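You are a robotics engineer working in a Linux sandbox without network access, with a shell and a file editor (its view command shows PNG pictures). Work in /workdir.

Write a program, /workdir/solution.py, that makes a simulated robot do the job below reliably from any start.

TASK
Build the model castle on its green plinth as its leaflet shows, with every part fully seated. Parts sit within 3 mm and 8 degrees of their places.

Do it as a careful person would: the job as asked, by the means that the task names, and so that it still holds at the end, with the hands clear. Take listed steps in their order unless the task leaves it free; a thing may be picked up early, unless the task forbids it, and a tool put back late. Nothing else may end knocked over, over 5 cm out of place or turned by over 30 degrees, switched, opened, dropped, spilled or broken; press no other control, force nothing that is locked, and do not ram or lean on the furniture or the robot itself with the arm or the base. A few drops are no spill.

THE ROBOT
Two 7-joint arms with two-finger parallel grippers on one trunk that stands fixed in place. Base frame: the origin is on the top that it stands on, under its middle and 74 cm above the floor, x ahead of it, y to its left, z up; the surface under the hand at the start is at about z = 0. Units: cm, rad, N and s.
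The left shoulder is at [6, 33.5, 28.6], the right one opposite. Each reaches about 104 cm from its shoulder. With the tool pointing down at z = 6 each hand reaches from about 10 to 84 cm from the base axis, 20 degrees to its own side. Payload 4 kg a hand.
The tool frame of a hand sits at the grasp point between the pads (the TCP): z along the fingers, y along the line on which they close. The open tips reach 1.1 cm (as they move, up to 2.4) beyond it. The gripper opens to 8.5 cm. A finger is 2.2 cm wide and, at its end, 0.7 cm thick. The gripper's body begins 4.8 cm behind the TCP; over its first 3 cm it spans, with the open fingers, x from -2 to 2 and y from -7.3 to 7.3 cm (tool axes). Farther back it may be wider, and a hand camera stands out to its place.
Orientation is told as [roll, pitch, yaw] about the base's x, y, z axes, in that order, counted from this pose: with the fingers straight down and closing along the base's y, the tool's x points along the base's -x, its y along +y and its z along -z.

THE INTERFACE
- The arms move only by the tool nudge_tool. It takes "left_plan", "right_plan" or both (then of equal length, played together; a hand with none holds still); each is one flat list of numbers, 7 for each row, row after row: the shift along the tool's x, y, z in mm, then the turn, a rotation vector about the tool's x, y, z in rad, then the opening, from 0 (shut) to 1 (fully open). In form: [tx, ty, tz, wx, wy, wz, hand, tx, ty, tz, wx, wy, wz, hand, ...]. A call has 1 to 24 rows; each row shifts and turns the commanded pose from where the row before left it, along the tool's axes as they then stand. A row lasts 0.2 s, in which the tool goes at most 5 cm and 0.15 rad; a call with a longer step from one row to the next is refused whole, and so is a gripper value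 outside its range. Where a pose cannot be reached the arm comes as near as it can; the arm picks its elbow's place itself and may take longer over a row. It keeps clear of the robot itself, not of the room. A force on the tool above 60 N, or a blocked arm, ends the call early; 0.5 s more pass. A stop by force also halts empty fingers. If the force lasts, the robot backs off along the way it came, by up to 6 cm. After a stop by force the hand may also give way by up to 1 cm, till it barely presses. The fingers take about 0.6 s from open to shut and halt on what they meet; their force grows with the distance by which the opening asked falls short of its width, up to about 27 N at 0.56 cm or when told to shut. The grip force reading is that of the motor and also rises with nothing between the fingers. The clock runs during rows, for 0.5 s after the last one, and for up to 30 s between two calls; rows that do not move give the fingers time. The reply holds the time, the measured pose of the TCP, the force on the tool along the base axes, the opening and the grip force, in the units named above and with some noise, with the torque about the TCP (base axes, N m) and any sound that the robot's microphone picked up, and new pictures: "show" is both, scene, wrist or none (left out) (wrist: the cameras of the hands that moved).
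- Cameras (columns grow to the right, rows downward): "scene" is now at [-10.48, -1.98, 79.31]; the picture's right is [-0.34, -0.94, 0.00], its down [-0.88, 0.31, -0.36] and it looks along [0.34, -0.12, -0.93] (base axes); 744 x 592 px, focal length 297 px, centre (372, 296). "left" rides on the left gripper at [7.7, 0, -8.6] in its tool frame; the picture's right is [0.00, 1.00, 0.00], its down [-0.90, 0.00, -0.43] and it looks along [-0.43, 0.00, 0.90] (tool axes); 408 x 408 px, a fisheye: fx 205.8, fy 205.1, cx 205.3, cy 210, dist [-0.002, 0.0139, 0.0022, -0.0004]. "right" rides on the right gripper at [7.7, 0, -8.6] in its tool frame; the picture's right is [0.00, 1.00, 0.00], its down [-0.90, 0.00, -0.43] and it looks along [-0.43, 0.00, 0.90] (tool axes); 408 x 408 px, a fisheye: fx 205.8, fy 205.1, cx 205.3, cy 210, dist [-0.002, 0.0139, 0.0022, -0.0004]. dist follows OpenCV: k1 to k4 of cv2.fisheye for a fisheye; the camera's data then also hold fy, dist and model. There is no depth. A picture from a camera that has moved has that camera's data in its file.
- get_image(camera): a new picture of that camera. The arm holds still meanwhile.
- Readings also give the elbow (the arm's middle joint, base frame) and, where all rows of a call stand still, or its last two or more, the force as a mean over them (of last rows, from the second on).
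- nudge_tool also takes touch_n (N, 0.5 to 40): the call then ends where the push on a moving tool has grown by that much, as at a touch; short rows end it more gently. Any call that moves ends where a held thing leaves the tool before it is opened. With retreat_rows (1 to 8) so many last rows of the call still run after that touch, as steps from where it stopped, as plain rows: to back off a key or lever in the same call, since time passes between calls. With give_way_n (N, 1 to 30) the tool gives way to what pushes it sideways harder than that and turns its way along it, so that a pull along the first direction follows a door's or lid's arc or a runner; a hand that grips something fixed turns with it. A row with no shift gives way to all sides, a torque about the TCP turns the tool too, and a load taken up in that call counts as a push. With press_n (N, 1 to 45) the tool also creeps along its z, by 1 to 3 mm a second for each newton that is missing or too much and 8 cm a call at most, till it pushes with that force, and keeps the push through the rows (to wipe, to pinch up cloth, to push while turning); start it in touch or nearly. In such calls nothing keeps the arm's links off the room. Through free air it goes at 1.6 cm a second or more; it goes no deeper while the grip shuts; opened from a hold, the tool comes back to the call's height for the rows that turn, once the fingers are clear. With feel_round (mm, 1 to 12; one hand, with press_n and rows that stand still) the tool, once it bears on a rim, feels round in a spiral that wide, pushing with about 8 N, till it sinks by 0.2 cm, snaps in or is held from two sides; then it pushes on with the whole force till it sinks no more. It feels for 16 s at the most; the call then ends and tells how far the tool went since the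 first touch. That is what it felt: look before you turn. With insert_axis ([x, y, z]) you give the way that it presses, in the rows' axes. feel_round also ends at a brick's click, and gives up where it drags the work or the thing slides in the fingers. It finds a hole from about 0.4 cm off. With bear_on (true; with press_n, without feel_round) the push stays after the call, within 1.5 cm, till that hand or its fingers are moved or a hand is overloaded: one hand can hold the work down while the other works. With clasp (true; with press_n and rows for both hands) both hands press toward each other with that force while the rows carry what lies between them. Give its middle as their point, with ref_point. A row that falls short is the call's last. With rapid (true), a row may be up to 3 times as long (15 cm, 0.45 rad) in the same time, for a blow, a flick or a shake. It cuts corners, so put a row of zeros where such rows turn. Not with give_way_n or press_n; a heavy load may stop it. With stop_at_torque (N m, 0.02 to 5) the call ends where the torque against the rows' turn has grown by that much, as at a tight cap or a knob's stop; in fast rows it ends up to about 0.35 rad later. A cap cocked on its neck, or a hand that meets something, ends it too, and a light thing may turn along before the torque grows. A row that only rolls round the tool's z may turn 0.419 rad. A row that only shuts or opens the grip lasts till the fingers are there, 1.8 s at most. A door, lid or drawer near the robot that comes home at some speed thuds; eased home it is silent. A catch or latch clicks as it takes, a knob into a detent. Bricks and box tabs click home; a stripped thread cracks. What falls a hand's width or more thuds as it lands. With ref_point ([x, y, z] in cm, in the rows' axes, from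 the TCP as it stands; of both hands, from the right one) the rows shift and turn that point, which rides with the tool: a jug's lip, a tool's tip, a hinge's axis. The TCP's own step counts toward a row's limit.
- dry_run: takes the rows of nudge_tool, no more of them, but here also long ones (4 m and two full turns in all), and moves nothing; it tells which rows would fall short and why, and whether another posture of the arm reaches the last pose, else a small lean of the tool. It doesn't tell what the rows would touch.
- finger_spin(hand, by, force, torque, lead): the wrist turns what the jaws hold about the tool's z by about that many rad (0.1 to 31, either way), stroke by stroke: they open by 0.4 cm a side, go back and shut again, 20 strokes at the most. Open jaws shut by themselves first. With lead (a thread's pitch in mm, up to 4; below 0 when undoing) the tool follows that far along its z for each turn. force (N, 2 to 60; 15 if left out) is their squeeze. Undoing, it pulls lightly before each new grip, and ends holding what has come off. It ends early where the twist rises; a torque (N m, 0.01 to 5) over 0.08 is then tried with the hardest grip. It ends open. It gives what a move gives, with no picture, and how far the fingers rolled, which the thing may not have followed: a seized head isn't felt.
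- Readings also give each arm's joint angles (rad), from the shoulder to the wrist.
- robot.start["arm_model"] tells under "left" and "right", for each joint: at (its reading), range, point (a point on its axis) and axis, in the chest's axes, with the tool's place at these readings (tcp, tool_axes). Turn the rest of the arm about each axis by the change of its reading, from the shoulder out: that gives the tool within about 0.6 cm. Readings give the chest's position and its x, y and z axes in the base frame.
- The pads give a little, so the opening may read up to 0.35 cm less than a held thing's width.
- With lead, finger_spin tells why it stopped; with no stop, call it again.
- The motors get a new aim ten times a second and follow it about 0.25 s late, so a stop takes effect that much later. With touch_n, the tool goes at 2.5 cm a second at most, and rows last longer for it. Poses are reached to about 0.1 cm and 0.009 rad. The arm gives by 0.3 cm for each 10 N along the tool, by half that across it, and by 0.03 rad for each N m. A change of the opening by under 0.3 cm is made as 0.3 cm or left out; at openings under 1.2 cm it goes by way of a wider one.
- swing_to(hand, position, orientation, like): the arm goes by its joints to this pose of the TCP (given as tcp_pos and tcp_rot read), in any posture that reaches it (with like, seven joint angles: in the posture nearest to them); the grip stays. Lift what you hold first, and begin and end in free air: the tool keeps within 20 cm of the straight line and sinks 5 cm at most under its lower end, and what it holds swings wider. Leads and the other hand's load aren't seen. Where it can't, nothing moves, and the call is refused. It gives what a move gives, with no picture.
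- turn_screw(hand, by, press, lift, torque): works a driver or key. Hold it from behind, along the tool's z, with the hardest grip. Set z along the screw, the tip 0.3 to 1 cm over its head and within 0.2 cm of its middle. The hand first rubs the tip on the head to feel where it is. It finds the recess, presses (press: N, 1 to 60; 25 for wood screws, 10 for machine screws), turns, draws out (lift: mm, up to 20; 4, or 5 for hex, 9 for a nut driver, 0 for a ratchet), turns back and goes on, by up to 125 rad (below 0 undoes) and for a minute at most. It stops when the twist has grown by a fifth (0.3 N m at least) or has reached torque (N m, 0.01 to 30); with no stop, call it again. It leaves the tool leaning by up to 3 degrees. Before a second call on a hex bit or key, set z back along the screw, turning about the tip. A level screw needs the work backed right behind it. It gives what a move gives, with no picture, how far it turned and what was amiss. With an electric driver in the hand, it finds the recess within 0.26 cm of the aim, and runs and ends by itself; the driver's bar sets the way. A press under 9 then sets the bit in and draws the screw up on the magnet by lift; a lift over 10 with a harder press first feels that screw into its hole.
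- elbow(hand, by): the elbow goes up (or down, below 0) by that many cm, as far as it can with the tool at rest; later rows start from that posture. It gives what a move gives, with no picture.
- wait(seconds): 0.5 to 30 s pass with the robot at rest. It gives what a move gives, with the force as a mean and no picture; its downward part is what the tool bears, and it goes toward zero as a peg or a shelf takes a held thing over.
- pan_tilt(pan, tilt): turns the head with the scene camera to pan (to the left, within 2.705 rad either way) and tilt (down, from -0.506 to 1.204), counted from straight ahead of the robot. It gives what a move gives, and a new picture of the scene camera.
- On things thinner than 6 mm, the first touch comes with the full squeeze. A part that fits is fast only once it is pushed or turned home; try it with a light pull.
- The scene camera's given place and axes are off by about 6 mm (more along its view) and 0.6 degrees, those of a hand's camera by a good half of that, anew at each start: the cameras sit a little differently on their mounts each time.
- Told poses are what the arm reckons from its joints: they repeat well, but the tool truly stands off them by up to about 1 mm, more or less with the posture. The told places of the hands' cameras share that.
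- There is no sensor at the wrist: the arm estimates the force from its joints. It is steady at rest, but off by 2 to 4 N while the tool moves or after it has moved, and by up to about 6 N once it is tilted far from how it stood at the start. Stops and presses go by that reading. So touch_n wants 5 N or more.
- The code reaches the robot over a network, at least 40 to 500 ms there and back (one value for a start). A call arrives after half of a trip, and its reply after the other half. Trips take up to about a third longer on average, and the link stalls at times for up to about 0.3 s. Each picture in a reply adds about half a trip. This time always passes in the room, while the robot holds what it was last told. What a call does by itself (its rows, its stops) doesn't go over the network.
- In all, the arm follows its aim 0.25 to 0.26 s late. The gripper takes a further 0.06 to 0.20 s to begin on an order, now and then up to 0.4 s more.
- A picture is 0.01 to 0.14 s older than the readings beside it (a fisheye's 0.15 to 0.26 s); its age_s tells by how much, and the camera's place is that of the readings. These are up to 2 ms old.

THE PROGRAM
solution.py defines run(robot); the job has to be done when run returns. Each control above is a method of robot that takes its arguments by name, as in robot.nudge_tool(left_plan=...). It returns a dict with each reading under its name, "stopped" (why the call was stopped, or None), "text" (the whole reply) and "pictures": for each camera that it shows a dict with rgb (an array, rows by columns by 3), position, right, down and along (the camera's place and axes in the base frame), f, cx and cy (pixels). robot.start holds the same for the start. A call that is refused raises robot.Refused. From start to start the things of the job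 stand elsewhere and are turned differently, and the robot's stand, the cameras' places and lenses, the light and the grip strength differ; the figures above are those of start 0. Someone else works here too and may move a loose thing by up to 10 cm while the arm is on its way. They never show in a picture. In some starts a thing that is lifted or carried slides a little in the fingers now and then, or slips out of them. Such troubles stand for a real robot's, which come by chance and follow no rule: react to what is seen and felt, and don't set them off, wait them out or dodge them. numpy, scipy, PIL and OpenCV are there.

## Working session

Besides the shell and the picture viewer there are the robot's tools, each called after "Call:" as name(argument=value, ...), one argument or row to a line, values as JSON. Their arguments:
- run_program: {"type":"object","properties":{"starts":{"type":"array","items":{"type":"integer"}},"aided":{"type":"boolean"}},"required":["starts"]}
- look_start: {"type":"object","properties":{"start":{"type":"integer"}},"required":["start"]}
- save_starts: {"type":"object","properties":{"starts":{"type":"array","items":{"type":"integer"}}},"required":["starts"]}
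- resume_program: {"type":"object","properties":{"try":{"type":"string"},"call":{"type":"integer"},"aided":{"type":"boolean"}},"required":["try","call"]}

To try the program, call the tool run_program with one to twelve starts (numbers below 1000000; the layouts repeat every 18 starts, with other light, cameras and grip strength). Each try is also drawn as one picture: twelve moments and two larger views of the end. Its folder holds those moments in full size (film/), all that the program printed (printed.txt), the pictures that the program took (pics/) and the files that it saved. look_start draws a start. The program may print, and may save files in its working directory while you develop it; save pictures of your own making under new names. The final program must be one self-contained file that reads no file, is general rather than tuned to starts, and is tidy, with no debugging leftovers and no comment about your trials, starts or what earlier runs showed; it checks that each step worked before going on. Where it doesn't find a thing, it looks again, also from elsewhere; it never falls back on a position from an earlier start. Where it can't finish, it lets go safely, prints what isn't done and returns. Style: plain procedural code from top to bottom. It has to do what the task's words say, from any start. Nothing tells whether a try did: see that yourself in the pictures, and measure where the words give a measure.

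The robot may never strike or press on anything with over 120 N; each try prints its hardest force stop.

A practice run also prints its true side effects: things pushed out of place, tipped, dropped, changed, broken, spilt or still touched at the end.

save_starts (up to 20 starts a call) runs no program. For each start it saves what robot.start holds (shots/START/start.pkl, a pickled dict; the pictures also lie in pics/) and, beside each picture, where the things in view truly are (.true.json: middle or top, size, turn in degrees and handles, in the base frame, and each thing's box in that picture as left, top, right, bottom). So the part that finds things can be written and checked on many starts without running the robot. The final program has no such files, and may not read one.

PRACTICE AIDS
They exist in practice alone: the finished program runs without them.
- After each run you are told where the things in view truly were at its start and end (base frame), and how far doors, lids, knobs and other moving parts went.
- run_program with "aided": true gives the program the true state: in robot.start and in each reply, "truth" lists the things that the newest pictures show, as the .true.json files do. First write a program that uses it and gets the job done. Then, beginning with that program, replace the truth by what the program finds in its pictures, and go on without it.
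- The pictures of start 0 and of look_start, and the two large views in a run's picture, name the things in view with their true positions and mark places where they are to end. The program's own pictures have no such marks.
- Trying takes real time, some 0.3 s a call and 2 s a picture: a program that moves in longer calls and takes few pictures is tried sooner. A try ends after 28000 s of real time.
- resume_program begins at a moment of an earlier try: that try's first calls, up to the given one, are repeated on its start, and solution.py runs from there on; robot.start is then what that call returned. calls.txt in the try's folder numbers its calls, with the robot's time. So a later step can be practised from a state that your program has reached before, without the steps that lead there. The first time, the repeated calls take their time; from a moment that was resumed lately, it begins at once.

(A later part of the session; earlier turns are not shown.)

```bash
cd /workdir && cat src/40_arm.py; grep -n -B6 -A8 "blocked" runs/032_start231/dbg.txt | cut -c1-220
```

```text
# ---------------------------------------------------------------- the arms and what they must miss

FULL_OPENING = 8.5
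ARM_RADIUS = 5.0
JOINT_MARGIN = 0.08
SAG = 2.5  # how far a carried part may slide down in the fingers
CORNERS = np.array(list(product((0, 1), repeat=3)))
BOX_EDGES = np.array([p for p in product(np.linspace(0, 1, 8), repeat=3) if sum(c in (0, 1) for c in p) >= 2])
HAND_POINTS = np.array([(9, 0, -12), (9, 0, -8), (0, 6, -6), (0, -6, -6), (0, 4, 1), (0, -4, 1)])
HOME_JOINTS = np.array([0.55, 0.15, 0.0, 1.85, 0.0, 1.14, 0.0])  # elbow up, tool down, roll in mid-range
PARKED_JOINTS = np.array([0.0, -0.25, 0.0, 1.2, 0.0, 1.7, 0.0])  # high over the other arm's way


def arm_pose(hand, joints):
    """The tool's pose, and a point and the axis of each joint."""
    model, pose = S.arm_model[hand], shift(*S.chest)
    points, axes = [], []
    for axis, point, at, angle in zip(model["axis"], model["point"], model["at"], joints):
        points.append(pose[:3, :3] @ point + pose[:3, 3])
        axes.append(pose[:3, :3] @ axis)
        step = turn(*axis * (angle - at))
        step[:3, 3] = point - step[:3, :3] @ point
        pose = pose @ step
    return pose @ frame(*model["tool_axes"], model["tcp"]), np.array(points), np.array(axes)


def follow(hand, joints, path):
    """The postures in which the arm follows a path of tool poses; None where it cannot."""
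    low, high = S.arm_model[hand]["range"].T
    low, high = np.minimum(low + JOINT_MARGIN, joints - 0.01), np.maximum(high - JOINT_MARGIN, joints + 0.01)
    low[[3, 5]] = np.minimum(0.25, joints[[3, 5]] - 0.01)  # elbow and wrist never straighten
    high[2] = min(high[2], max(1.8, abs(joints[2]) + 0.2))  # nor does the upper arm wind up
    low[2] = -high[2]
    postures = []
    for goal in path:
        for _ in range(6):
            pose, points, axes = arm_pose(hand, joints)
            spin = cv2.Rodrigues(goal[:3, :3] @ pose[:3, :3].T)[0].ravel()
            error = np.r_[(goal[:3, 3] - pose[:3, 3]) / 30, spin]
            if norm(error) < 0.004:
                break
            rates = np.vstack([np.cross(axes, pose[:3, 3] - points).T / 30, axes.T])
            joints = joints + rates.T @ np.linalg.solve(rates @ rates.T + 1e-3 * np.eye(6), error)
        if norm(error) > 0.01 or (joints < low).any() or (joints > high).any():
            return None
        postures.append(Record(joints=joints, pose=goal, points=points))
    return postures


def tip_reach(width):
    """How far the finger tips stand beyond the TCP at an opening."""
    return np.sqrt(5.715 ** 2 - (width / 2 - 0.49) ** 2) - 3.25


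def hand_boxes(width, wider=None):
    """The hand as boxes (x, y and z ranges, tool frame), the fingers' eight first; these sweep from width to wider."""
    wider = wider or width
    near, far, tip, short = width / 2, wider / 2, tip_reach(width), tip_reach(wider)
    finger = [[(-1.1, 1.1), (near, far + 0.7), (short - 3.75, tip)],
              [(-0.8, 0.8), (near + 0.7, far + 1.35), (short - 3.75, tip - 0.55)],
              [(-1.5, 1.5), (near + 0.1, far + 3.1), (-4.8, tip - 3.95)],
              [(-1.0, 1.0), (near + 1.0, min(far + 5.0, 7.3)), (-4.8, tip - 5.7)]]
    mirrored = [[x, (-y[1], -y[0]), z] for x, y, z in finger]
    body = [[(-2.0, 2.0), (-6.2 - far / 4, 6.2 + far / 4), (-9.3, -4.8)],
            [(-3.8, 3.8), (-4.0, 4.0), (-20.0, -7.5)],
            [(3.8, 10.0), (-2.2, 2.2), (-13.5, -7.5)],  # the camera
            [(3.8, 7.4), (-4.7, 4.7), (-16.4, -13.8)],  # the housing behind it
            [(-5.5, -3.8), (-1.8, 1.8), (-12.2, -8.1)]]  # the box across from it
    return np.array(finger + mirrored + body)


def box_points(boxes, step):
    """Points on the faces of boxes."""
    points = []
    for box in boxes:
        grid = np.stack(np.meshgrid(*[np.linspace(a, b, int((b - a) / step) + 2) for a, b in box]), -1)
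        grid = grid.reshape(-1, 3)
        points.append(grid[((grid == box[:, 0]) | (grid == box[:, 1])).any(1)])
    return np.vstack(points)


def box_gap(boxes, pose, points):
    """The least distance from the points to boxes that ride with a pose; below 0 inside."""
    local = apply(inv(pose), points)
    local = local[((local > boxes[:, :, 0].min(0) - 3) & (local < boxes[:, :, 1].max(0) + 3)).all(1)]
    if not len(local):
        return 3.0
    out = np.maximum(boxes[:, None, :, 0] - local, local - boxes[:, None, :, 1])
    return (norm(np.maximum(out, 0)) + np.minimum(out.max(2), 0)).min()


def ground(points, inset=0.0):
    """The height of the table, the board or the plinth under points, with their edges drawn in by inset."""
    local = apply(inv(S.plinth), points)[..., :2]
    on_plinth = (abs(local) < PLINTH.bounds[:2, 1] - inset).all(-1)
    on_board = (abs(local - BOARD_MIDDLE) < BOARD_SIZE / 2 - inset).all(-1)
    return np.select([on_plinth, on_board], [PLINTH_TOP, BOARD_TOP])


def ground_gap(boxes, pose):
    """How far boxes that ride with a pose stay above the table and the board."""
    points = apply(pose, (boxes[:, None, :, 0] + BOX_EDGES * np.diff(boxes)[:, None, :, 0]).reshape(-1, 3))
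    return (points[:, 2] - ground(points)).min()


def link_balls(points, pose):
    """Middles of the balls that stand for upper arm, forearm and wrist."""
    ends = [points[1], points[3], points[5], apply(pose, [0, 0, -19])]
    return np.vstack([np.linspace(a, b, n)[1:] for a, b, n in zip(ends, ends[1:], (12, 9, 4))])


def arm_points(hand, posture=None, bare=False):
    """Points on an arm, its hand and what that holds."""
    if posture is None:
        posture = Record(pose=tool(hand), points=arm_pose(hand, joints_of(hand))[1])
    around = unit(np.vstack([CORNERS - 0.5, np.eye(3), -np.eye(3)])) * ARM_RADIUS
    links = (link_balls(posture.points, posture.pose)[:, None] + around).reshape(-1, 3)
    points = [links, apply(posture.pose, box_points(hand_boxes(opening(hand)), 0.7))]
    if S.held[hand] and not bare:
        points.append(apply(posture.pose @ S.held[hand].in_hand, S.held[hand].shape.skin))
    return np.vstack(points)


def robot_points():
    """Points on the trunk and on the columns under the shoulders."""
    angles = np.linspace(0, 2 * np.pi, 30, endpoint=False)
    ring = np.c_[np.cos(angles), np.sin(angles), 0 * angles]
    points = [ring * (4.8 if z < 20 else 5.9) + (6, y, z) for y in (-33, 33) for z in np.arange(0, 35, 1.0)]
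    points += [ring * 4.6 + (0, 0, z) for z in np.arange(0, 6, 1.0)]
    points += [ring * 2.2 + (-z / 6, 0, z) for z in np.arange(6, 80, 2.0)]
    return np.vstack(points + [box_points(np.array([[(-12, 8.5), (-2.6, 2.6), (5, 10.5)]]), 1.0)])


def room_points(without=()):
    """Points on everything that stands on the table."""
    things = [p for p in S.parts + S.holders if p.pose is not None and not any(p is q for q in (*without, *S.held.values()))]
    clamps = box_points(np.array([[(-12.4, 12.4), (-8.4, 8.4), (-0.7, -0.6)]]), 1.0)
    plinth = apply(S.plinth, np.vstack([PLINTH.skin[PLINTH.skin[:, 2] > -0.5], clamps]))
    leaflet = apply(S.leaflet, LEAFLET.skin)
    stand = [leaflet[abs(LEAFLET.skin[:, 0]) > 20.7] * (1, 1, share) for share in np.arange(0, 1, 0.1)]
    return np.vstack([S.robot_points, plinth, leaflet, *stand, *[apply(p.pose, p.shape.skin) for p in things]])


def wall_gaps(points):
    """How far points stay from the shelf, and inside the table's right and far edges, where walls rise."""
    u, v, _ = np.moveaxis(apply(inv(S.table), points), -1, 0)
    shelf = np.hypot(np.maximum(SHELF_FRONT - v, 0), np.maximum(SHELF_UNDERSIDE - points[..., 2], 0))
    return np.min([TABLE_SIZE[0] / 2 - u, TABLE_SIZE[1] / 2 - v, shelf], 0)


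def links_gaps(postures, tree):
    """How much room an arm has in each of its postures."""
    balls = np.array([link_balls(p.points, p.pose) for p in postures])
    own_shoulder = norm(balls - postures[0].points[1]) < 13
    things = np.where(own_shoulder, np.inf, tree.query(balls, distance_upper_bound=2 * ARM_RADIUS)[0])
    to_other = balls - postures[0].points[1] * (1, -1, 1)  # the robot keeps an arm well away from the other's shoulder
    to_other[..., 2] = to_other[..., 2].clip(0)
    return np.min([things, norm(to_other) - 7.5, wall_gaps(balls) - 1, balls[..., 2] - 2], 0).min(1) - ARM_RADIUS


def links_clear(postures, tree, start=None):
    """Whether an arm keeps a margin in its postures, or at least gains room where it starts with too little."""
    gaps = links_gaps([start or postures[0], *postures], tree)
    need = np.minimum(np.maximum.accumulate(gaps) - 0.1, 0.5) if start else 0.5
    return (gaps > need).all()


def path_clear(hand, poses, points, margin, sag):
    """Whether a hand and its load, even if that sags, keep a margin; at first no more than they begin with."""
    boxes, load = hand_boxes(opening(hand)), S.held[hand]

    def gap(pose):
        bodies = [(boxes, pose)]
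        if load:
            bodies += [(load.shape.bounds[None], shift(z=-drop) @ pose @ load.in_hand) for drop in {0, sag}]
        return min(wall_gaps(apply(pose, HAND_POINTS)).min() - 2, *[min(box_gap(*body, points), ground_gap(*body)) for body in bodies])

    start = min(gap(poses[0]), margin) - 0.05
    for k, (a, b) in enumerate(zip(poses, poses[1:])):
        need = start if k < 2 else margin
        if min(gap(b), gap(shift(*(a[:3, 3] - b[:3, 3]) / 2) @ b)) < need:
            return False
    return True


# ---------------------------------------------------------------- moving

def line(start, goal, extra_turns=0, step=4.0, least=1):
    """Poses along a straight move; the roll about the tool's z may go the long way round."""
    lean = swing(start[:3, 2], goal[:3, 2])
    rest = inv(turn(*lean) @ start) @ goal
    roll = np.arctan2(rest[1, 0], rest[0, 0]) + 2 * np.pi * extra_turns
    way = goal[:3, 3] - start[:3, 3]
    count = max(least, int(np.ceil(max(norm(way) / step, np.hypot(norm(lean), roll) / 0.135))))
    return [shift(*way * s) @ turned(start, lean * s) @ turn(z=roll * s) for s in np.arange(1, count + 1) / count]


def upright(pose, position):
    """The tool set straight down at a position, with the roll that it has in a pose."""
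    return shift(*position - pose[:3, 3]) @ turned(pose, swing(pose[:3, 2], -UP))


def retreats(hand, start):
    """Poses to which a hand can back out of a tight spot."""
    return [start @ shift(z=-9), shift(x=-12) @ start, shift(y=SIDE[hand] * 12) @ start]


def routes(hand, start, goal):
    """Ways from one pose in free air to another, the plain ones first."""
    a, b, hub = start[:3, 3], goal[:3, 3], home(hand).pose[:3, 3]
    over = [[p + UP * max(z - p[2], 0) for p in (a, b)] for z in (20, 27, 35)]
    plans = [([], [])]
    plans += [([shift(*p - a) @ start], [shift(*q - b) @ goal]) for p, q in over]
    plans += [([upright(start, hub)], [upright(goal, hub)])]
    plans += [([shift(*p - a) @ start, upright(start, hub)], [upright(goal, hub), shift(*q - b) @ goal])
              for p, q in over[::2]]
    plans += [([back], []) for back in retreats(hand, start)]
    for before, after in plans:
        stops = [start, *before, *after, goal]
        for extra in (0, 1, -1):
            path = []
            for k, (p, q) in enumerate(zip(stops, stops[1:])):
                if not np.allclose(p, q) or k == len(before):
                    path += line(p, q, extra if k == len(before) else 0)
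            yield path


def posture_at(hand, joints):
    pose, points, _ = arm_pose(hand, joints)
    return Record(joints=joints, pose=pose, points=points)


def swivel(posture):
    """How far an arm's elbow has drifted round the line from shoulder to wrist, from straight up."""
    shoulder, elbow, wrist = posture.points[1::2]
    return norm(swing(*unit(np.cross(wrist - shoulder, [UP, elbow - shoulder]))))


def home(hand):
    return posture_at(hand, HOME_JOINTS)


def reach(hand, goal, tree=None, then=()):
    """The posture in which an arm that sets out from home has its tool at the goal and can go on, or None."""
    start = home(hand)
    for extra in (0, 1, -1):
        way = line(start.pose, goal, extra)[::-3][::-1]
        postures = follow(hand, start.joints, [*way, *then])
        if postures:
            return postures[len(way) - 1] if tree is None or links_clear(postures[len(way) - 1:], tree) else None
    return None


def obstacles(hand, without=()):
    """Points on all that an arm has to miss."""
    return np.vstack([room_points(without), arm_points(OTHER[hand])])


def paced(postures, gently):
    """A path through postures in rows so short that the arm has no cause to pick another place for its elbow."""
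    return [pose for a, b in zip(postures, postures[1:])
            for pose in line(a.pose, b.pose, least=int(abs(b.joints - a.joints).max() / (0.05 if gently else 0.18)) + 1)]


def find_route(hand, goal, then=(), margin=1.5, tidy=True):
    """A clear path to the goal from which the arm can go on through the poses of then."""
    points = obstacles(hand)
    tree, now = cKDTree(points), posture_at(hand, joints_of(hand))
    now.pose = S.command[hand]
    for path in routes(hand, now.pose, goal):
        postures = follow(hand, now.joints, [*path, *then])
        if not postures or tidy and swivel(postures[-1]) > 0.6 or not links_clear(postures, tree, now):
            continue
        if path_clear(hand, [now.pose, *path], points, margin, SAG if tidy else 0):
            return paced([now, *postures[:len(path)]], gently=S.held[hand] and S.held[hand].by_its_edge)
    return None


def tool(hand):
    """The measured pose of a tool."""
    pose = shift(*S.reading[hand + "_tcp_pos"])
    pose[:3, :3] = Rotation.from_euler("xyz", S.reading[hand + "_tcp_rot"]).as_matrix()
    return pose @ turn(y=np.pi)


def joints_of(hand):
    return np.array(S.reading[hand + "_joint angles"], float)


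def opening(hand):
    return min(S.reading[hand + "_grip_width"], FULL_OPENING)


def order(control, **arguments):
    """Calls one of the robot's controls, keeps its readings and makes sure that the hands still hold their parts."""
    try:
        S.reading = getattr(S.robot, control)(**arguments)
    except S.robot.Refused as refusal:
        raise Trouble(f"{control} was refused: {refusal}") from None
    if "left the tool" in str(S.reading["stopped"]):
        S.reading = {**S.robot.wait(seconds=1), "stopped": S.reading["stopped"]}  # the fingers are still closing
    for hand, part in S.held.items():
        if part and opening(hand) < 0.08:
            S.held[hand] = None
            if not holder_of(part):
                lose(part, tool(hand)[:3, 3])
            raise Trouble(f"the {part.name} has slipped out of the {hand} hand")


def play(hand, path, width=None, **options):
    """Sends a path as rows; returns False if the robot ended it early."""
    if width is not None:
        S.grip[hand] = float(np.clip(width / FULL_OPENING, 0, 1))
    for first in range(0, len(path), 24):
        rows = []
        for pose in path[first:first + 24]:
            step = inv(S.command[hand]) @ pose
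            rows += [*step[:3, 3] * 10, *rotvec(step), S.grip[hand]]
            S.command[hand] = pose
        order("nudge_tool", **{hand + "_plan": [round(float(v), 6) for v in rows]}, **options)
        ended = S.reading["stopped"] or "out of reach" in S.reading["text"]
        lag = inv(S.command[hand]) @ tool(hand)
        share = 1 if ended or options or norm(lag[:3, 3]) > 0.25 else 0.5  # small lags are mostly play in the joints
        S.command[hand] = S.command[hand] @ shift(*lag[:3, 3] * share) @ turn(*rotvec(lag) * share)
        if ended:
            S.disturbed |= bool(S.reading["stopped"] and not options)
            return False
    return True


def move(hand, goal, width=None, step=4.0):
    """A straight move that is expected to meet nothing."""
    if not play(hand, line(S.command[hand], goal, step=step), width):
        raise Trouble(f"the {hand} hand did not get there: {S.reading['stopped'] or 'out of reach'}")


def raise_elbow(hand):
    """Undoes the drift of an elbow, with the tool at rest, if there is room for that."""
    way = [posture_at(hand, joints_of(hand))]
    for _ in range(40):
        pose, points, axes = arm_pose(hand, way[-1].joints)
        spare = np.linalg.svd(np.vstack([np.cross(axes, pose[:3, 3] - points).T, axes.T]))[2][-1]
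        way.append(max((posture_at(hand, way[-1].joints + step * spare) for step in (0.08, -0.08)), key=lambda p: p.points[3, 2]))
    if swivel(way[0]) > 0.3 and abs(way[-1].joints[2]) < abs(way[0].joints[2]) and way[-1].points[3, 2] > way[0].points[3, 2] + 1:
        if links_clear(way[::2], cKDTree(obstacles(hand)), way[0]):
            dbg('elbow', hand, joints_of(hand))
            order("elbow", hand=hand, by=30)
            S.command[hand] = tool(hand)


def go_home(hand):
    """Brings an arm back to the posture that all plans start from, or as near to that as it safely can."""
    goal, start = home(hand).pose, S.command[hand]
    higher = [shift(z=z - start[2, 3]) @ start for z in (30, 22) if z > start[2, 3] + 1]
    for stop in (goal, upright(start, goal[:3, 3]), *higher, *retreats(hand, start)):
        path = find_route(hand, stop, tidy=False)
        if path and play(hand, path):
            break
    raise_elbow(hand)
    points, now = obstacles(hand), joints_of(hand)
    for joints in (HOME_JOINTS, PARKED_JOINTS) if abs(now - HOME_JOINTS).max() > 0.15 else ():
        way = [posture_at(hand, between) for between in np.linspace(now, joints, 12)]
        if links_clear(way, cKDTree(points), way[0]) and path_clear(hand, [p.pose for p in way], points, 2.9, SAG):
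            angles = Rotation.from_matrix((way[-1].pose @ turn(y=-np.pi))[:3, :3]).as_euler("xyz")
            dbg('swing', hand, joints_of(hand), joints)
            with suppress(Trouble):
                order("swing_to", hand=hand, position=way[-1].pose[:3, 3].tolist(), orientation=angles.tolist(), like=joints.tolist())
            S.command[hand] = tool(hand)
            return


def travel(hand, goal, then=(), margin=1.5):
    """Goes to a pose in free air, round whatever is in the way; a pose that it can't get to is noted."""
    raise_elbow(hand)
    path = find_route(hand, goal, then, margin)
    if path is None:
        go_home(hand)
        path = find_route(hand, goal, then, margin, tidy=False)
    if path is None or not play(hand, path):
        if path is None or not S.reading["stopped"]:
            S.dead_ends.append((hand, goal))
        raise Trouble(f"the {hand} hand did not get there: {path and S.reading['stopped'] or 'no way'}")


def dead_end(hand, pose):
    """Whether a hand has failed at about this pose before."""
    return any(hand == failed and norm(pose[:2, 3] - tried[:2, 3]) < 2.5 and norm(rotvec(inv(tried) @ pose)) < 0.2
               for failed, tried in S.dead_ends)


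def set_fingers(hand, width):
    play(hand, [S.command[hand]], width)


def park(hand):
    """Takes a hand out of the other's way."""
    goal = posture_at(hand, PARKED_JOINTS).pose
    if norm(tool(hand)[:3, 3] - goal[:3, 3]) > 2:
        travel(hand, goal)


def park_both():
    """Parks the arms from whatever postures they are in; one may have to make way for the other."""
    for hand in HANDS * 2:
        if abs(joints_of(hand) - PARKED_JOINTS).max() > 0.6:
            with suppress(Trouble):
                go_home(hand)
                park(hand)
364- 751 1954 | elbow right [1.15 0.75 0.55 1.54 0.09 1.29 -2.82]
365- 754 1958 | elbow right [0.90 0.81 0.47 1.57 0.21 1.20 -2.75]
366- 759 1964 | recheck flag 0.92 0.94 0.62 [0.08 0.02 -0.04] T[-0.08 0.12 -0.06] yaw-0 tilt 91/90
367- 759 1965 | inspected flag 3 0.92 0.59 [0.045 0.018 0.002] T[-0.03 0.14 -0.05] yaw-1 tilt 90/90
368- 759 1967 | pick right hand over 0.50 1.01 0.15 1.57 0.00
369- 762 1971 | before grip 0.66 0.34 [-0.04 -0.10 -0.00] T[-0.07 0.04 -0.05] yaw-0 tilt 90/90 <ov80>
370: 763 1973 | TROUBLE the right hand did not get there: stopped in row 3 (right hand): the arm was blocked (upper arm on something outside); the commanded pose is now the measured one
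371- 768 1979 | elbow right [0.76 0.96 -0.56 0.80 0.22 1.75 -1.14]
372- 773 1986 | plinth 0.58 [0.00 -0.15 -0.01] -2.39 
373- 773 1987 | seat 13 4 0.48 0.48 0.03 0.05 0.78 0 T[-0.15 0.03 -0.09] yaw-0 tilt 0/0 <ov81>
374- 773 1987 | seat 12 4 0.53 0.55 0.13 0.14 0.89 0 T[-0.14 -0.05 -0.04] yaw+0 tilt 0/0 <ov82>
375- 773 1988 | seat 11 4 0.55 0.56 0.05 0.07 0.94 0 T[-0.12 0.04 -0.03] yaw+0 tilt 0/0 <ov83>
376- 773 1989 | seat 6 4 0.50 0.50 0.09 0.11 0.71 0 T[-0.12 0.00 -0.08] yaw-0 tilt 0/0 <ov84>
377- 773 1990 | seat 2 4 0.51 0.51 0.06 0.08 0.43 0 T[-0.14 -0.02 -0.04] yaw-0 tilt 0/0 <ov85>
378- 773 1990 | seat 1 4 0.43 0.44 0.09 0.12 0.48 0 T[-0.15 -0.01 -0.05] yaw+1 tilt 0/0 <ov86>
```

```bash
cd /workdir && ls runs/032_start231 | head -20; sed -n 345,369p runs/032_start231/dbg.txt | cut -c1-200; sed -n 386,440p runs/032_start231/dbg.txt | cut -c1-200;  grep -n -i "block" runs/032_start231/calls.txt | cut -c1-300; cat devrun.py
```

```text
calls.txt
dbg.txt
film
film.png
log.pkl
ov
pics
printed.txt
solution.py
state183.pkl
state283.pkl
state332.pkl
state523.pkl
state615.pkl
state725.pkl
state763.pkl
state831.pkl
 716 1884 | pick right place 0.50 0.28 0.60 0.00 0.02
 717 1886 | elbow right [1.29 0.76 0.48 1.77 0.32 1.08 -2.68]
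 720 1892 | before grip 0.47 0.40 [0.034 -0.002 -0.000] T[-0.04 0.15 -0.04] yaw-2 tilt 1/2 <ov72>
 723 1896 | closed 0.09 False 0.48 0.50 (0.70 -0.50 0.60)
 725 1900 | TROUBLE the flag has slipped out of the right hand
 726 1902 | elbow right [-0.32 0.46 -0.80 1.97 0.41 0.87 0.89]
 729 1905 | elbow right [-0.34 0.70 -0.93 2.19 -0.64 0.38 1.74]
 736 1916 | plinth 0.50 [-0.11 0.07 -0.01] 0.52 
 736 1917 | seat 13 4 0.43 0.43 0.07 0.08 0.79 0 T[-0.15 0.19 -0.08] yaw-0 tilt 0/0 <ov73>
 736 1918 | seat 12 4 0.51 0.53 0.10 0.39 0.94 0 T[-0.13 0.09 -0.03] yaw+0 tilt 0/0 <ov74>
 736 1918 | seat 11 4 0.47 0.48 0.01 0.12 0.94 0 T[-0.14 0.18 -0.02] yaw+0 tilt 0/0 <ov75>
 736 1919 | seat 6 4 0.45 0.45 0.05 0.11 0.74 0 T[-0.12 0.14 -0.07] yaw+0 tilt 0/0 <ov76>
 736 1920 | seat 2 4 0.48 0.49 0.04 0.15 0.45 0 T[-0.14 0.14 -0.03] yaw+0 tilt 0/0 <ov77>
 736 1920 | seat 1 4 0.40 0.42 0.09 0.13 0.51 0 T[-0.14 0.14 -0.04] yaw+1 tilt 0/0 <ov78>
 736 1921 | seat 0 4 0.47 0.48 0.05 0.08 0.44 0 T[-0.14 0.24 -0.03] yaw+0 tilt 0/0 <ov79>
 742 1941 | elbow right [0.64 0.57 1.03 1.85 -0.72 1.30 -1.90]
 745 1945 | elbow right [0.42 0.83 0.48 1.21 -0.36 1.64 -1.99]
 748 1948 | elbow right [0.70 1.01 0.44 0.97 -0.10 1.78 -2.42]
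 751 1952 | search 1 ((flag 0.92 [45.12 -31.68 0.14] T[-0.08 0.12 -0.06] yaw-0 tilt 91/90))
 751 1954 | elbow right [1.15 0.75 0.55 1.54 0.09 1.29 -2.82]
 754 1958 | elbow right [0.90 0.81 0.47 1.57 0.21 1.20 -2.75]
 759 1964 | recheck flag 0.92 0.94 0.62 [0.08 0.02 -0.04] T[-0.08 0.12 -0.06] yaw-0 tilt 91/90
 759 1965 | inspected flag 3 0.92 0.59 [0.045 0.018 0.002] T[-0.03 0.14 -0.05] yaw-1 tilt 90/90
 759 1967 | pick right hand over 0.50 1.01 0.15 1.57 0.00
 762 1971 | before grip 0.66 0.34 [-0.04 -0.10 -0.00] T[-0.07 0.04 -0.05] yaw-0 tilt 90/90 <ov80>
 792 2022 | pick right hand over 0.50 1.01 0.15 1.57 0.00
 796 2033 | before grip 0.69 0.34 [0.10 0.06 -0.00] T[0.06 0.17 -0.05] yaw-0 tilt 90/90 <ov88>
 799 2036 | ground [-0.024 0.029 0.017] (1.80 0.00 0.70) True
 801 2038 | closed 0.05 False 0.48 0.50 (1.40 -0.80 1.00)
 802 2040 | action hand over
 809 2058 | measured 0.17 0.37 0.36 T[-0.02 0.22 -0.13] yaw+5 tilt 45/45 T[0.04 0.20 -0.28] yaw+5 tilt 44/45 <ov89>
 809 2058 | offered T[0.03 0.17 -0.23] yaw+4 tilt 45/45 <ov90>
 812 2064 | closed 0.12 False 0.48 0.50 (-0.20 0.70 0.00)
 816 2076 | action place
 818 2082 | hold flag [0.060 0.020 -0.000] T[0.11 -0.01 -0.07] yaw+8 tilt 0/0 <ov91>
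 818 2082 | plinth 0.49 [0.10 0.03 0.00] 1.22 
 818 2082 | base 0.26 [-0.015 0.006 0.002]
 823 2104 | measured 0.16 0.30 0.28 T[0.11 0.05 -0.04] yaw+7 tilt 0/0 T[0.11 0.09 0.10] yaw+7 tilt 1/0 <ov92>
 823 2104 | aside True 0
 826 2109 | hold flag [0.020 0.040 -0.000] T[0.20 -0.00 -0.05] yaw+7 tilt 0/1 <ov93>
 826 2109 | plinth 0.60 [0.005 -0.002 -0.000] 0.38 
 826 2109 | base 0.30 [0.044 -0.000 0.003]
 828 2117 | touch 0 [-0.01 0.03 0.11] (0.70 0.60 1.80) True T[0.10 0.01 -0.19] yaw+7 tilt 0/0
 831 2121 | pennant -5.65 T[0.10 0.21 -0.09] yaw+7 tilt 0/4
 831 2121 | TROUBLE the pennant points askew
 837 2134 | elbow left [0.95 0.75 -0.80 2.00 0.88 1.59 -1.65]
 840 2139 | recheck flag 0.97 0.84 0.45 [-0.04 -0.05 -0.34] T[0.01 0.20 0.27] yaw+1 tilt 1/4
 840 2140 | inspected flag 3 0.83 0.45 [-0.01 -0.05 -0.35] T[-0.01 0.15 -0.08] yaw-1 tilt 5/4
 840 2140 | pick left place 0.50 0.23 0.60 0.00 0.08
 843 2144 | before grip 0.37 0.38 [-0.023 0.017 -0.000] T[-0.03 0.17 -0.08] yaw-3 tilt 5/4 <ov94>
 846 2149 | closed 0.16 False 0.48 0.50 (0.80 -1.40 1.40)
 847 2153 | action place
 849 2155 | hold flag [-0.10 0.02 0.00] T[-0.02 -0.01 -0.08] yaw-1 tilt 0/2 <ov95>
 849 2155 | plinth 0.50 [0.001 0.042 -0.001] -0.39 
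 849 2155 | base 0.28 [0.055 -0.007 0.002]
 854 2175 | measured 0.21 0.23 0.19 T[0.05 0.08 -0.11] yaw-1 tilt 0/2 T[0.05 0.03 0.09] yaw-1 tilt 0/2 <ov96>
 854 2175 | aside True 0
 857 2179 | hold flag [-0.10 0.04 0.00] T[0.08 0.09 -0.16] yaw-1 tilt 0/2 <ov97>
 857 2179 | plinth 0.61 [0.057 -0.012 0.001] -0.37 
 857 2179 | base 0.29 [0.045 -0.001 0.001]
 859 2185 | touch 0 [0.01 0.04 0.08] (0.40 -1.40 1.10) True T[-0.04 0.04 -0.19] yaw-1 tilt 0/1
 862 2189 | pennant 2.79 T[-0.04 0.14 -0.09] yaw-1 tilt 0/1
 862 2189 | seat 14 1 0.34 0.43 0.36 0.71 1.24 0.05 T[-0.04 0.14 -0.09] yaw-1 tilt 0/1 <ov98>
 869 2203 | elbow left [1.04 0.43 -0.70 2.11 0.83 1.24 2.40]
 872 2207 | plinth 0.45 [-0.09 0.03 -0.01] 0.51 
 872 2207 | seat 14 4 0.46 0.56 0.25 0.26 1.27 0.06 T[-0.13 0.17 -0.10] yaw-1 tilt 0/1 <ov99>
 879 2222 | elbow left [1.09 0.33 1.29 2.19 -0.79 1.21 -1.93]
 883 2232 | plinth 0.50 [0.051 0.022 -0.011] -0.18 
 883 2233 | seat 14 4 0.46 0.52 0.19 0.19 1.23 0.05 T[-0.08 0.19 -0.11] yaw-1 tilt 0/1 <ov100>
 883 2233 | seat 12 4 0.50 0.52 0.12 0.17 0.91 0 T[-0.01 0.06 -0.06] yaw+0 tilt 0/0 <ov101>
 883 2234 | seat 11 4 0.47 0.48 0.07 0.35 0.93 0 T[-0.01 0.14 -0.05] yaw+0 tilt 0/0 <ov102>
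 883 2234 | seat 6 4 0.44 0.45 0.08 0.12 0.57 0 T[0.00 0.11 -0.10] yaw-0 tilt 0/0 <ov103>
 883 2236 | seat 2 4 0.41 0.43 0.08 0.20 0.48 0 T[-0.01 0.09 -0.06] yaw-0 tilt 0/0 <ov104>
 883 2236 | seat 1 4 0.39 0.39 0.05 0.06 0.48 0 T[-0.02 0.10 -0.07] yaw+1 tilt 0/0 <ov105>
 883 2237 | seat 0 4 0.40 0.41 0.02 0.07 0.48 0 T[-0.01 0.20 -0.05] yaw-0 tilt 0/0 <ov106>
"""dev harness: from devrun import run"""
import sys,os,time,pickle,traceback; sys.path.insert(0,'/workdir')
os.environ.setdefault('OMP_NUM_THREADS','1'); os.environ.setdefault('OPENBLAS_NUM_THREADS','1')
import build as _build, dev
import numpy as np
OPT=dict(cached=True,steps=None,overlay=True)
_f=None; _t0=time.time(); _n=[0]
def _fmt(a):
    if isinstance(a,(float,np.floating)): return '%.2f'%a
    if isinstance(a,np.ndarray) and a.ndim==1: return '['+' '.join(('%.2f' if abs(a).max()>0.06 else '%.3f')%x for x in a)+']'
    if isinstance(a,(list,tuple)): return '('+' '.join(_fmt(x) for x in a)+')'
    return str(a)
def dbg(*a,show=None):
    global _f
    if _f is None: _f=open('dbg.txt','w')
    tag=''
    if show is not None and OPT['overlay']:
        os.makedirs('ov',exist_ok=True); _n[0]+=1; v,things=show; tag=' <ov%d>'%_n[0]
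        pickle.dump(({k:x for k,x in vars(v).items() if k!='smooth'},[(next((n for n,q in SHAPES.items() if q is sh),'plinth'),p) for sh,p in things],dict(S.mount),S.plinth,dict(S.wood),
            [(p.name,p.pose) for p in S.parts],S.robot.truth,{h:(tool(h),opening(h)) for h in HANDS}),open('ov/%d.pkl'%_n[0],'wb'))
    _f.write('%4d %4.0f | '%(S.robot.n,time.time()-_t0)+' '.join(_fmt(x) for x in a)[:400]+tag+'\n'); _f.flush()
_build.load(globals())
exec(open('/workdir/devinit.py').read())
def truth_of(part,pose):
    c=apply(pose,part.shape.middle)
    T=[t for t in S.robot.truth if TRUE.get(t['name'])==part.name]
    return min(T,key=lambda t:norm(t['centre']-c)) if T else None
def truth_error(part,pose=None,step=None):
    pose=seat_of(step) if step is not None else part.pose if pose is None else pose
    t=truth_of(part,pose)
    if t is None: return 'T?'
    e=apply(pose,part.shape.middle)-t['centre']
    yaw=np.degrees(np.arctan2(pose[1,0],pose[0,0])); tilt=np.degrees(np.arccos(np.clip(pose[2,2],-1,1)))
    return 'T%s yaw%+.0f tilt %.0f/%s'%('['+' '.join('%.2f'%x for x in e)+']',wrap(yaw-t['yaw'],360/min(part.shape.turns,4)) if part.shape.turns<5 else 0,tilt,t['tilt'])
_real_run,_survey,_find_parts=run,survey,find_parts
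def _load(s):
    V,st=pickle.load(open('/workdir/cache/survey%d.pkl'%(s%18),'rb'))
    for k in ('plinth','mount','wood','leaflet'): setattr(S,k,st[k])
    for v in V: v.smooth=cv2.GaussianBlur(np.float32(v.rgb),(0,0),.6)
    S.table=S.plinth; S.leaflet=find_leaflet(V)
    return V
def survey():
    s=START
    if OPT['cached'] and 36<=s<54 and os.path.exists('/workdir/cache/survey%d.pkl'%(s%18)):
        V=_load(s); park('left'); park('right'); return V
    V=_survey()
    if 36<=s<54:
        W=[Record(**{k:x for k,x in vars(v).items() if k!='smooth'}) for v in V]
        pickle.dump((W,{k:getattr(S,k) for k in ('plinth','mount','wood','leaflet')}),open('/workdir/cache/survey%d.pkl'%(s%18),'wb'))
    return V
def run(robot):
    global START
    START=int(os.getcwd().split('start')[-1])
    try: _real_run(dev.Log(robot))
    except Exception:
        dbg('CRASH',traceback.format_exc()[-380:]); print(traceback.format_exc()[-250:]); dump_state('crash.pkl')
    print('built',len(S.built),'calls',S.robot.n,'real',round(time.time()-_t0))
def dump_state(name):
    def strip(p): return {k:x for k,x in vars(p).items() if k not in('shape','views')}
    idx=lambda q: next((i for i,p in enumerate(S.parts) if p is q),None)
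    st={k:x for k,x in vars(S).items() if k not in('robot','parts','holders','held','built','reading')}
    pickle.dump((st,{k:x for k,x in S.reading.items() if k!='pictures'},[strip(p) for p in S.parts],[(next(n for n,q in HOLDERS.items() if q is h.shape),h.pose) for h in S.holders],
        {h:idx(p) for h,p in S.held.items()},{k:idx(p) for k,p in S.built.items()}),open(name,'wb'))
def load_state(name):
    st,S.reading,parts,holders,held,built=pickle.load(open(name,'rb')); vars(S).update(st)
    S.parts=[Record(**{'misses':0,'by_its_edge':False,**p},shape=SHAPES[p['name']],views=[]) for p in parts]; S.holders=[Record(shape=HOLDERS[n],pose=p) for n,p in holders]
    S.held={h:None if i is None else S.parts[i] for h,i in held.items()}; S.built={k:S.parts[i] for k,i in built.items()}
def _trouble_init(self,*a):
    Exception.__init__(self,*a)
    if isinstance(getattr(S,'robot',None),dev.Log): dbg('TROUBLE',*a); TROUBLES.append(a[0]); dump_state('state%d.pkl'%S.robot.n)
Trouble.__init__=_trouble_init
def prepare():
    c='/workdir/cache/grips.pkl'; import hashlib,inspect as I
    key=hashlib.md5((open('/workdir/src/10_shapes.py').read()+open('/workdir/src/60_planning.py').read().split('def symmetries')[0]+open('/workdir/src/40_arm.py').read().split('def tip_reach')[1].split('def box_points')[0]).encode()).hexdigest()
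    try: k,G=pickle.load(open(c,'rb')); assert k==key
    except Exception:
        G={n:_grips(sh) for n,sh in SHAPES.items()}; pickle.dump((key,G),open(c+str(os.getpid()),'wb')); os.replace(c+str(os.getpid()),c)
    for n,sh in SHAPES.items(): sh.grips=G[n]
_grips=grips
def grips(shape):
    if not hasattr(shape,'grips'): prepare()
    return shape.grips
# ---- scenarios (scen.json): a subset of steps, then trials with an injected slide or drop
import json
PEND=[None]
_build_all,_steps_left,_close_on,_travel=build,steps_left,close_on,travel
SUBSET=[None]
def steps_left(): return [s for s in _steps_left() if SUBSET[0] is None or s in SUBSET[0]]
def close_on(hand,part,grip,to_ground=False):
    t=PEND[0]
    if not(t and 'slide' in t and STEPS[t['step']][0]==part.name): return _close_on(hand,part,grip,to_ground)
    PEND[0]=None; x,z,a=t['slide']; sl=shift(x=x,z=z)@turn(y=a)
    _close_on(hand,part,Record(**{**vars(grip),'pose':grip.pose@inv(sl)}))
    part.in_hand=part.as_taken=inv(sl)@part.as_taken; part.grip=grip; dbg('INJECT slide',x,z,a)
def travel(hand,goal,then=(),margin=1.5):
    t=PEND[0]; part=S.held[hand]
    if not(t and 'drop' in t and part and STEPS[t['step']][0]==part.name): return _travel(hand,goal,then,margin)
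    PEND[0]=None
    if 'via' in t: _travel(hand,shift(*on_table(*t['via'],0)[:2]-S.command[hand][:2,3],max(0,goal[2,3]-S.command[hand][2,3]))@S.command[hand])
    path=find_route(hand,goal,then,margin,tidy=False); k=max(1,int(len(path)*t['drop']))
    if k>1: play(hand,path[:k-1])
    dbg('INJECT drop',tool(hand)[:3,3]-S.plinth[:3,3])
    w=opening(hand); S.held[hand]=None; play(hand,path[k-1:k+1],w+.6); S.held[hand]=part
    set_fingers(hand,0); order('wait',seconds=1)
FORCE=[0]; _take=take
def take(part,pick):
    if FORCE[0] and (PEND[0] is None or 'drop' not in PEND[0]):
        FORCE[0]-=1; dbg('INJECT drag',truth_of(part,part.pose)['centre']); return drag(part,steps_left()[0])
    return _take(part,pick)
def verdict(step):
    if step not in S.built: return 'NOT BUILT'
    S.robot.get_image(camera='scene'); return truth_error(S.built[step],None,step)
def build():
    sc=json.load(open('/workdir/scen.json')).get(str(START)) if os.path.exists('/workdir/scen.json') else None
    if not sc: return _build_all()
    bad=set(); global work_on
    def limited(step,real=work_on):
        if len(TROUBLES)>=4 and len(set(TROUBLES[-4:]))==1: raise GiveUp
        real(step)
    work_on=limited
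    for t in sc['trials']:
        if STEPS[t['step']][1] in bad: bad.add(t['step']); continue
        if t['step'] in S.built: unbuild(t['step'])
        SUBSET[0]=[s for s in sc['steps'] if s<=t['step'] and s not in bad]; n=S.robot.n; PEND[0]=t; FORCE[0]=t.get('drag',0); TROUBLES.clear()
        try: _build_all()
        except GiveUp: pass
        dbg('TRIAL',t,S.robot.n-n,verdict(t['step']))
        if t['step'] not in S.built:
            bad.add(t['step']); clear_away()
class GiveUp(Exception): pass
TROUBLES=[]
_check_castle=check_castle
def check_castle(hand,steps):
    if SUBSET[0] is not None and sys._getframe(1).f_code.co_name=='work_on' and SUBSET[0][-1]!=14 and not S.disturbed: return
    _check_castle(hand,steps)
```

```bash
cd /workdir && cat src/60_planning.py
```

```text
# ---------------------------------------------------------------- choosing grips

STAND_OFF = 5.0  # how far back along its fingers a hand waits before and after a grip
PLAY = 1.6  # how much wider than a part the fingers open to take it
LET_GO = 0.7  # and to leave it


def grips(shape):
    """Ways to hold a shape, the firm ones first: the tool's pose in the shape's frame and the width."""
    found = []
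    for rank, (axis, width) in enumerate(shape.pinches):
        closing = np.eye(3)[axis]
        a, b = np.delete(np.eye(3), axis, 0)
        middle = np.array([0, 0, width / 2 if axis == Z else shape.middle[2]])
        steps = np.arange(-90, 91)[:, None] * 0.1
        face = (middle + (steps * a)[:, None] + steps * b).reshape(-1, 3)
        face = face[np.logical_and(*[inside(shape.solids, face + closing * s * (width / 2 - 0.01)) for s in (1, -1)])]
        boxes = hand_boxes(width + 0.2)
        for angle in np.arange(24 // (shape.turns if axis == Z else 1)) * np.pi / 12:
            for y in (closing, -closing)[:2 if axis == Z or shape.turns == 1 else 1]:
                z = np.cos(angle) * a + np.sin(angle) * b
                x = np.cross(y, z)
                across, along = (face - face.mean(0)) @ x, (face - face.mean(0)) @ z
                for side, depth in product((0, 0.7, -0.7, 1.5, -1.5, 4, -4, 7, -7), (0.22, 0.5, 0.75, 1.1, 1.6, 2.3, 3.1)):
                    under = abs(across - side) < 1.1
                    tip = along[under].min(initial=99) + depth
                    pressed = under & (along < tip)
                    if (pressed & (abs(across - side) < 0.85)).sum() < 15:
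                        continue
                    pose = frame(x, y, z, face.mean(0) + side * x + (tip - tip_reach(width)) * z)
                    lever, spot = np.sqrt(face[pressed].var(0).sum()), face[pressed].mean(0)
                    cost = (0.1 * rank + 0.1 / min(lever, 0.85) + 0.15 / min(depth, 2.3) + 0.04 * norm(spot - middle)
                            + 0.2 * abs(across[pressed].mean() - side))
                    if box_gap(boxes, pose, shape.skin) > 0.05:
                        found.append(Record(pose=pose, width=width, depth=depth, cost=cost))
    return sorted(found, key=lambda grip: grip.cost)


def grips_for(part):
    """A part's grips; a flag that has fallen over can also be held by its pole with the pads level."""
    shape = part.shape
    if part.name != "flag" or part.pose[2, 2] > 0.9:
        return shape.grips
    level = turn(z=np.arctan2(-part.pose[2, 0], part.pose[2, 1]))
    rolled = [Record(**{**vars(grip), "pose": level @ grip.pose}) for grip in shape.grips]
    return shape.grips + [grip for grip in rolled if box_gap(hand_boxes(grip.width + 0.2), grip.pose, shape.skin) > 0.05]


def symmetries(shape):
    return [turn(z=2 * np.pi * k / shape.turns) for k in range(shape.turns)]


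def slant(pose):
    """How far a tool's fingers are from pointing straight down."""
    return np.arccos(np.clip(-pose[2, 2], -1, 1))


def access(hand, part):
    """A test of whether a hand can come to a pose, open or shut there and leave, with the other one parked."""
    other = OTHER[hand]
    points = np.vstack([room_points([part]), arm_points(other, posture_at(other, PARKED_JOINTS), bare=True)])
    tree, known = cKDTree(points), {}

    def works(pose, width, wider, margin):
        boxes = hand_boxes(width, wider)
        back, lifted = pose @ shift(z=-STAND_OFF), shift(z=STAND_OFF) @ pose
        key = tuple(np.round(pose[:3] / (0.05, 0.05, 0.05, 4)).ravel())
        if key not in known:
            known[key] = Record(near=points[tree.query_ball_point(apply(pose, (0, 0, -10)), 20)], reached=None)
        if known[key].reached is False or ground_gap(boxes, pose) < np.interp(margin, (0.15, 0.35), (-0.15, 0.15)):
            return False
        if any(box_gap(boxes, p, known[key].near) < margin for p in (pose, pose @ shift(z=-2), back, lifted)):
            return False
        if known[key].reached is None:
            known[key].reached = not (dead_end(hand, back) or dead_end(hand, lifted)) and bool(
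                reach(hand, back, tree, (pose, lifted)))
        return known[key].reached

    return works


def seat_of(step):
    """Where the part of a step belongs."""
    _, base, place, _ = STEPS[step]
    return (S.plinth if base is None else S.built[base].pose) @ place


def placing(works, part, step, grip, steepest, margins=(0.8, 0.2)):
    """The turn in which a part in this grip can be lowered into its seat, or None."""
    if slant(grip.pose) > steepest:
        return None
    for margin in margins:
        for spin in symmetries(part.shape):
            if works(seat_of(step) @ spin @ grip.pose, grip.width, grip.width + LET_GO, margin):
                return spin
    return None


def free_spots(part, hanging=UPRIGHT):
    """Poses in which a part, tilted as it hangs, could be put on level ground with room all round, the best first."""
    poses = [resting(part.shape, frame(*hanging[:3, :3].T, np.zeros(3)), k * np.pi / 4) for k in range(8)]
    body = apply(poses[0], part.shape.skin)
    plot = np.unique(box_points(np.array([np.c_[body.min(0) - 1, body.max(0) + 1]]), 1.8) * (1, 1, 0), axis=0)
    spots = np.array([on_table(u, v, 0) for u in np.arange(-44, 45, 2) for v in np.arange(-16, 21, 2)])
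    plots = spots[:, None, None] + [apply(turn(z=k * np.pi / 4), plot) for k in range(8)]
    points = room_points([part])
    room = cKDTree(points[(points[:, 2] > BOARD_TOP) & (points[:, 2] < 20), :2]).query(plots[..., :2])[0].min(2)
    room[np.ptp(ground(plots), axis=2) > 0] = 0
    shoulders = np.min([norm(spots - (6, SIDE[hand] * 33, 0)) for hand in HANDS], 0)
    cost = 0.05 * norm(spots - S.plinth[:3, 3]) - np.minimum(room.max(1), 6) - 0.4 * np.minimum(shoulders, 27)
    chosen = []
    for k in np.argsort(cost):
        if room[k].max() > 1 and all(norm(spots[k] - spots[other]) > 7 for other in chosen):
            chosen.append(k)
    return [shift(*spots[k] + UP * ground(spots[k])) @ pose
            for k in chosen[:6] for pose, gap in zip(poses, room[k]) if gap > 1]


def setting_down(works, spots, grip):
    """One of the poses in which a part in this grip can be stood on the table, or None."""
    if slant(grip.pose) < 1.15:
        for pose in spots:
            if works(pose @ grip.pose, grip.width, grip.width + PLAY, 0.8):
                return pose
    return None


def hands_apart(giving, taking):
    """Whether two hands can hold a part in these grips at once, the second coming and the first leaving."""
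    if giving.pose[:3, 2] @ taking.pose[:3, 2] > 0.3:
        return False
    points = apply(giving.pose, box_points(hand_boxes(giving.width, giving.width + LET_GO), 0.6))
    boxes = hand_boxes(taking.width, taking.width + PLAY)
    leaving, coming = -giving.pose[:3, 2], taking.pose[:3, 2]
    return all(box_gap(boxes, taking.pose, points + way * far) > 0.4
               for way, far in ((coming, 0), (coming, 1.5), (coming, 3), (leaving, 1.5), (leaving, 3)))


def meeting(part, holds):
    """A pose in free air at which both hands can hold a part, each with its tool as holds tells; or None."""
    points = room_points([part])
    tree = cKDTree(points)
    square = turn(*swing(unit(holds["right"][:3, 2] - holds["left"][:3, 2]), np.eye(3)[1]))
    beside = S.plinth[1, 3] - np.copysign(17, S.plinth[1, 3])
    for spot, yaw in product([(32, beside, 22), (32, 0, 30)], (0, 0.4, -0.4)):
        poses = [shift(*spot) @ turn(z=yaw) @ turn(y=k * np.pi / 6) @ square @ shift(*-part.shape.middle) for k in range(12)]
        for pose in sorted(poses, key=lambda pose: sum(slant(pose @ hold) - (pose @ hold)[2, 0] / 3 for hold in holds.values())):
            arms = {}
            for hand, hold in holds.items():
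                at, back = pose @ hold, pose @ hold @ shift(z=-STAND_OFF)
                if slant(at) < 1.8 and box_gap(hand_boxes(FULL_OPENING), at, points) > 2.5:
                    arms[hand] = not (dead_end(hand, at) or dead_end(hand, back)) and reach(hand, at, tree, [back])
            if len(arms) == 2 and all(arms.values()):
                return pose
    return None


def handing_over(hand, part, giving, receiving):
    """The other hand's grip and the pose at which it can take over a part in this grip, or None."""
    tries = 0
    for grip in receiving:
        for spin in symmetries(part.shape)[::max(part.shape.turns // 8, 1)]:
            taking = Record(pose=spin @ grip.pose, width=grip.width)
            if tries < 8 and hands_apart(giving, taking):
                tries += 1
                pose = meeting(part, {hand: giving.pose, OTHER[hand]: taking.pose})
                if pose is not None:
                    return taking, pose
    return None


def ways_on(part, step):
    """What can be done with a part once it is held, from the best to the last resort.

    Each way is an action and a test that gives, for a hand and a grip, what the action needs, or None.
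    """
    works, spots = {hand: access(hand, part) for hand in HANDS}, free_spots(part)
    stands = part.name not in HOLDERS

    def place(steepest):
        margins = (0.8, 0.2, 0.0) if holder_of(part) else (0.8, 0.2)
        return lambda hand, grip: placing(works[hand], part, step, grip, steepest, margins)

    def set_down(hand, grip):
        return setting_down(works[hand], spots, grip) if stands else None

    @cache
    def receiving(hand, straight):
        good = (g for g in part.shape.grips if (slant(g.pose) < 0.1) == straight and slant(g.pose) < 1.1
                and (placing(works[hand], part, step, g, 0.6) is not None or set_down(hand, g) is not None))
        return list(islice(good, 6 if straight else 40))

    def hand_over(straight):
        return lambda hand, grip: handing_over(hand, part, grip, receiving(OTHER[hand], straight))

    return works, [("place", place(0.3)), ("set down", set_down), ("place", place(0.9)),
                   ("hand over", hand_over(True)), ("hand over", hand_over(False))]


def plan_pick(part, step, at_hand=None):
    """The hand and the grip to take a part with, so that it can be brought on to its seat; or None."""
    works, ways = ways_on(part, step)
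    picks = []
    for hand, grip, spin in product(HANDS, grips_for(part), symmetries(part.shape)):
        pose = part.pose @ spin @ grip.pose
        if slant(pose) < 1.15:
            far = norm(pose[:2, 3] - (6, SIDE[hand] * 33))
            cost = grip.cost + 0.3 * slant(pose) + 0.6 * slant(grip.pose) + 0.003 * abs(far - 40) - 0.15 * (hand == at_hand)
            picks += [Record(hand=hand, grip=grip, spin=spin, pose=pose, play=play, margin=margin, cost=cost + extra)
                      for play, margin, extra in ((PLAY, 0.6, 0), (1.0, 0.35, 0.2), (0.7, 0.15, 1.0))]
    picks.sort(key=lambda pick: pick.cost)
    anyhow = [("lay aside", lambda hand, grip: True)]
    for last_resort, choices in ((False, ways), (True, ways), (False, anyhow), (True, anyhow)):
        for action, test in choices:
            dead_ends = set()
            for pick in picks:
                key, width = (pick.hand, id(pick.grip)), pick.grip.width
                if key in dead_ends or (pick.margin < 0.2 or pick.grip.cost > 1.0) != last_resort:
                    continue
                if action in ("place", "set down") and slant(pick.grip.pose) > 1.15:
                    continue
                if works[pick.hand](pick.pose, width, min(width + pick.play, FULL_OPENING), pick.margin):
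                    if test(pick.hand, pick.grip) is not None:
                        return Record(hand=pick.hand, spin=pick.spin, pose=pick.grip.pose, width=width,
                                      depth=pick.grip.depth, play=pick.play, margin=pick.margin, action=action,
                                      cost=pick.grip.cost + (choices is anyhow))
                    dead_ends.add(key)
    return None


def ways_out(part):
    """Level shifts that take a part to more open ground without running it into anything, the best first."""
    skin = apply(part.pose, part.shape.skin[::2])
    board = np.c_[BOARD_MIDDLE - BOARD_SIZE / 2, BOARD_MIDDLE + BOARD_SIZE / 2]
    board = apply(S.plinth, box_points(np.array([[*board, [BOARD_TOP - PLINTH_TOP] * 2]]), 0.4))
    points = np.vstack([room_points([part]), board])
    tree = cKDTree(points[points[:, 2] > skin[:, 2].min() + 0.25])
    ways = []
    for angle in np.arctan2(*part.pose[1::-1, int(abs(part.pose[2, 0]) > 0.7)]) + np.arange(24) * np.pi / 12:
        crowding = np.inf
        for length in np.arange(0, 24.1, 0.5):
            way = length * np.array([np.cos(angle), np.sin(angle), 0])
            gaps, end = np.minimum(tree.query(skin + way, distance_upper_bound=4)[0], 4), centre(part) + way
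            if (gaps < 0.35).sum() > 1.3 * crowding + 2:
                break
            crowding = min(crowding, (gaps < 0.35).sum())
            if length % 2 == 0 and length:
                room = gaps.mean() + min(gaps.min(), 2) - 1.5 * (np.ptp(ground(skin + way)) > 0)
                handy = min(27, *[norm(end - (6, SIDE[hand] * 33, 0)) for hand in HANDS]) + min(end[0], 15)
                ways.append((room + 0.15 * handy - 0.1 * length - 0.03 * norm(end - S.plinth[:3, 3]), way))
    chosen = []
    for _, way in sorted(ways, key=lambda entry: -entry[0]):
        if all(norm(way - other) > 1.9 for other in chosen):
            chosen.append(way)
    return chosen


def touches(part, works):
    """Hands and poses in which the shut finger tips can rest on a part, those over its middle first.

    A flag's pole would roll away from under them, so they go on its pennant.
    """
    skin, spots = apply(part.pose, part.shape.skin), []
    flat = skin[part.shape.skin[:, 0] > 0.7] if part.name == "flag" else skin
    for point in sorted(flat, key=lambda point: norm(point[:2] - flat[:, :2].mean(0))):
        if all(norm(point[:2] - spot[:2]) > 1.5 for spot in spots):
            under = flat[norm(flat[:, :2] - point[:2]) < 1.1]
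            spots.append(np.r_[under[:, :2].mean(0), under[:, 2].max()])
    leans = [np.zeros(3)] + [size * turn(z=k * np.pi / 3)[:3, 0] for size in (0.4, 0.8) for k in range(6)]
    hands = sorted(HANDS, key=lambda hand: abs(norm(spots[0] - (6, SIDE[hand] * 33, 0)) - 40))
    for spot, lean, hand, roll in product(spots[:5], leans, hands, np.arange(12) * np.pi / 6):
        pose = turned(pointing_down(spot, roll), lean) @ shift(z=-tip_reach(0) - norm(lean))
        if box_gap(hand_boxes(0), pose, skin) > -0.05 and works[hand](pose, 0, 0, 0.25):
            yield hand, pose


def plan_drag(part, step):
    """A hand, its pose on a part and a shift that draws the part to where it can be gripped, or toward that; or None."""
    if hovering(part.shape, part.pose) < -0.45 or part.name in HOLDERS and abs(part.pose[2, 2]) > 0.9:
        return None
    works = {hand: access(hand, part) for hand in HANDS}
    starts, here, plans = list(islice(touches(part, works), 10)), part.pose, []
    for way in ways_out(part)[:30]:
        plans += islice(((hand, pose, way) for hand, pose in starts
                         if all(works[hand](at, 0, 0, 0.25) for at in line(pose, shift(*way) @ pose, step=1.5)[::-1])), 1)
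    costs = []
    for rank, (_, _, way) in enumerate(plans[:14]):
        part.pose = settled(part.shape, shift(*way) @ here)
        pick = plan_pick(part, step)
        costs.append(0.02 * rank + (pick.cost - pick.margin if pick else 9 - 0.02 * norm(way)))
    part.pose = here
    return plans[np.argmin(costs)] if plans else None
```

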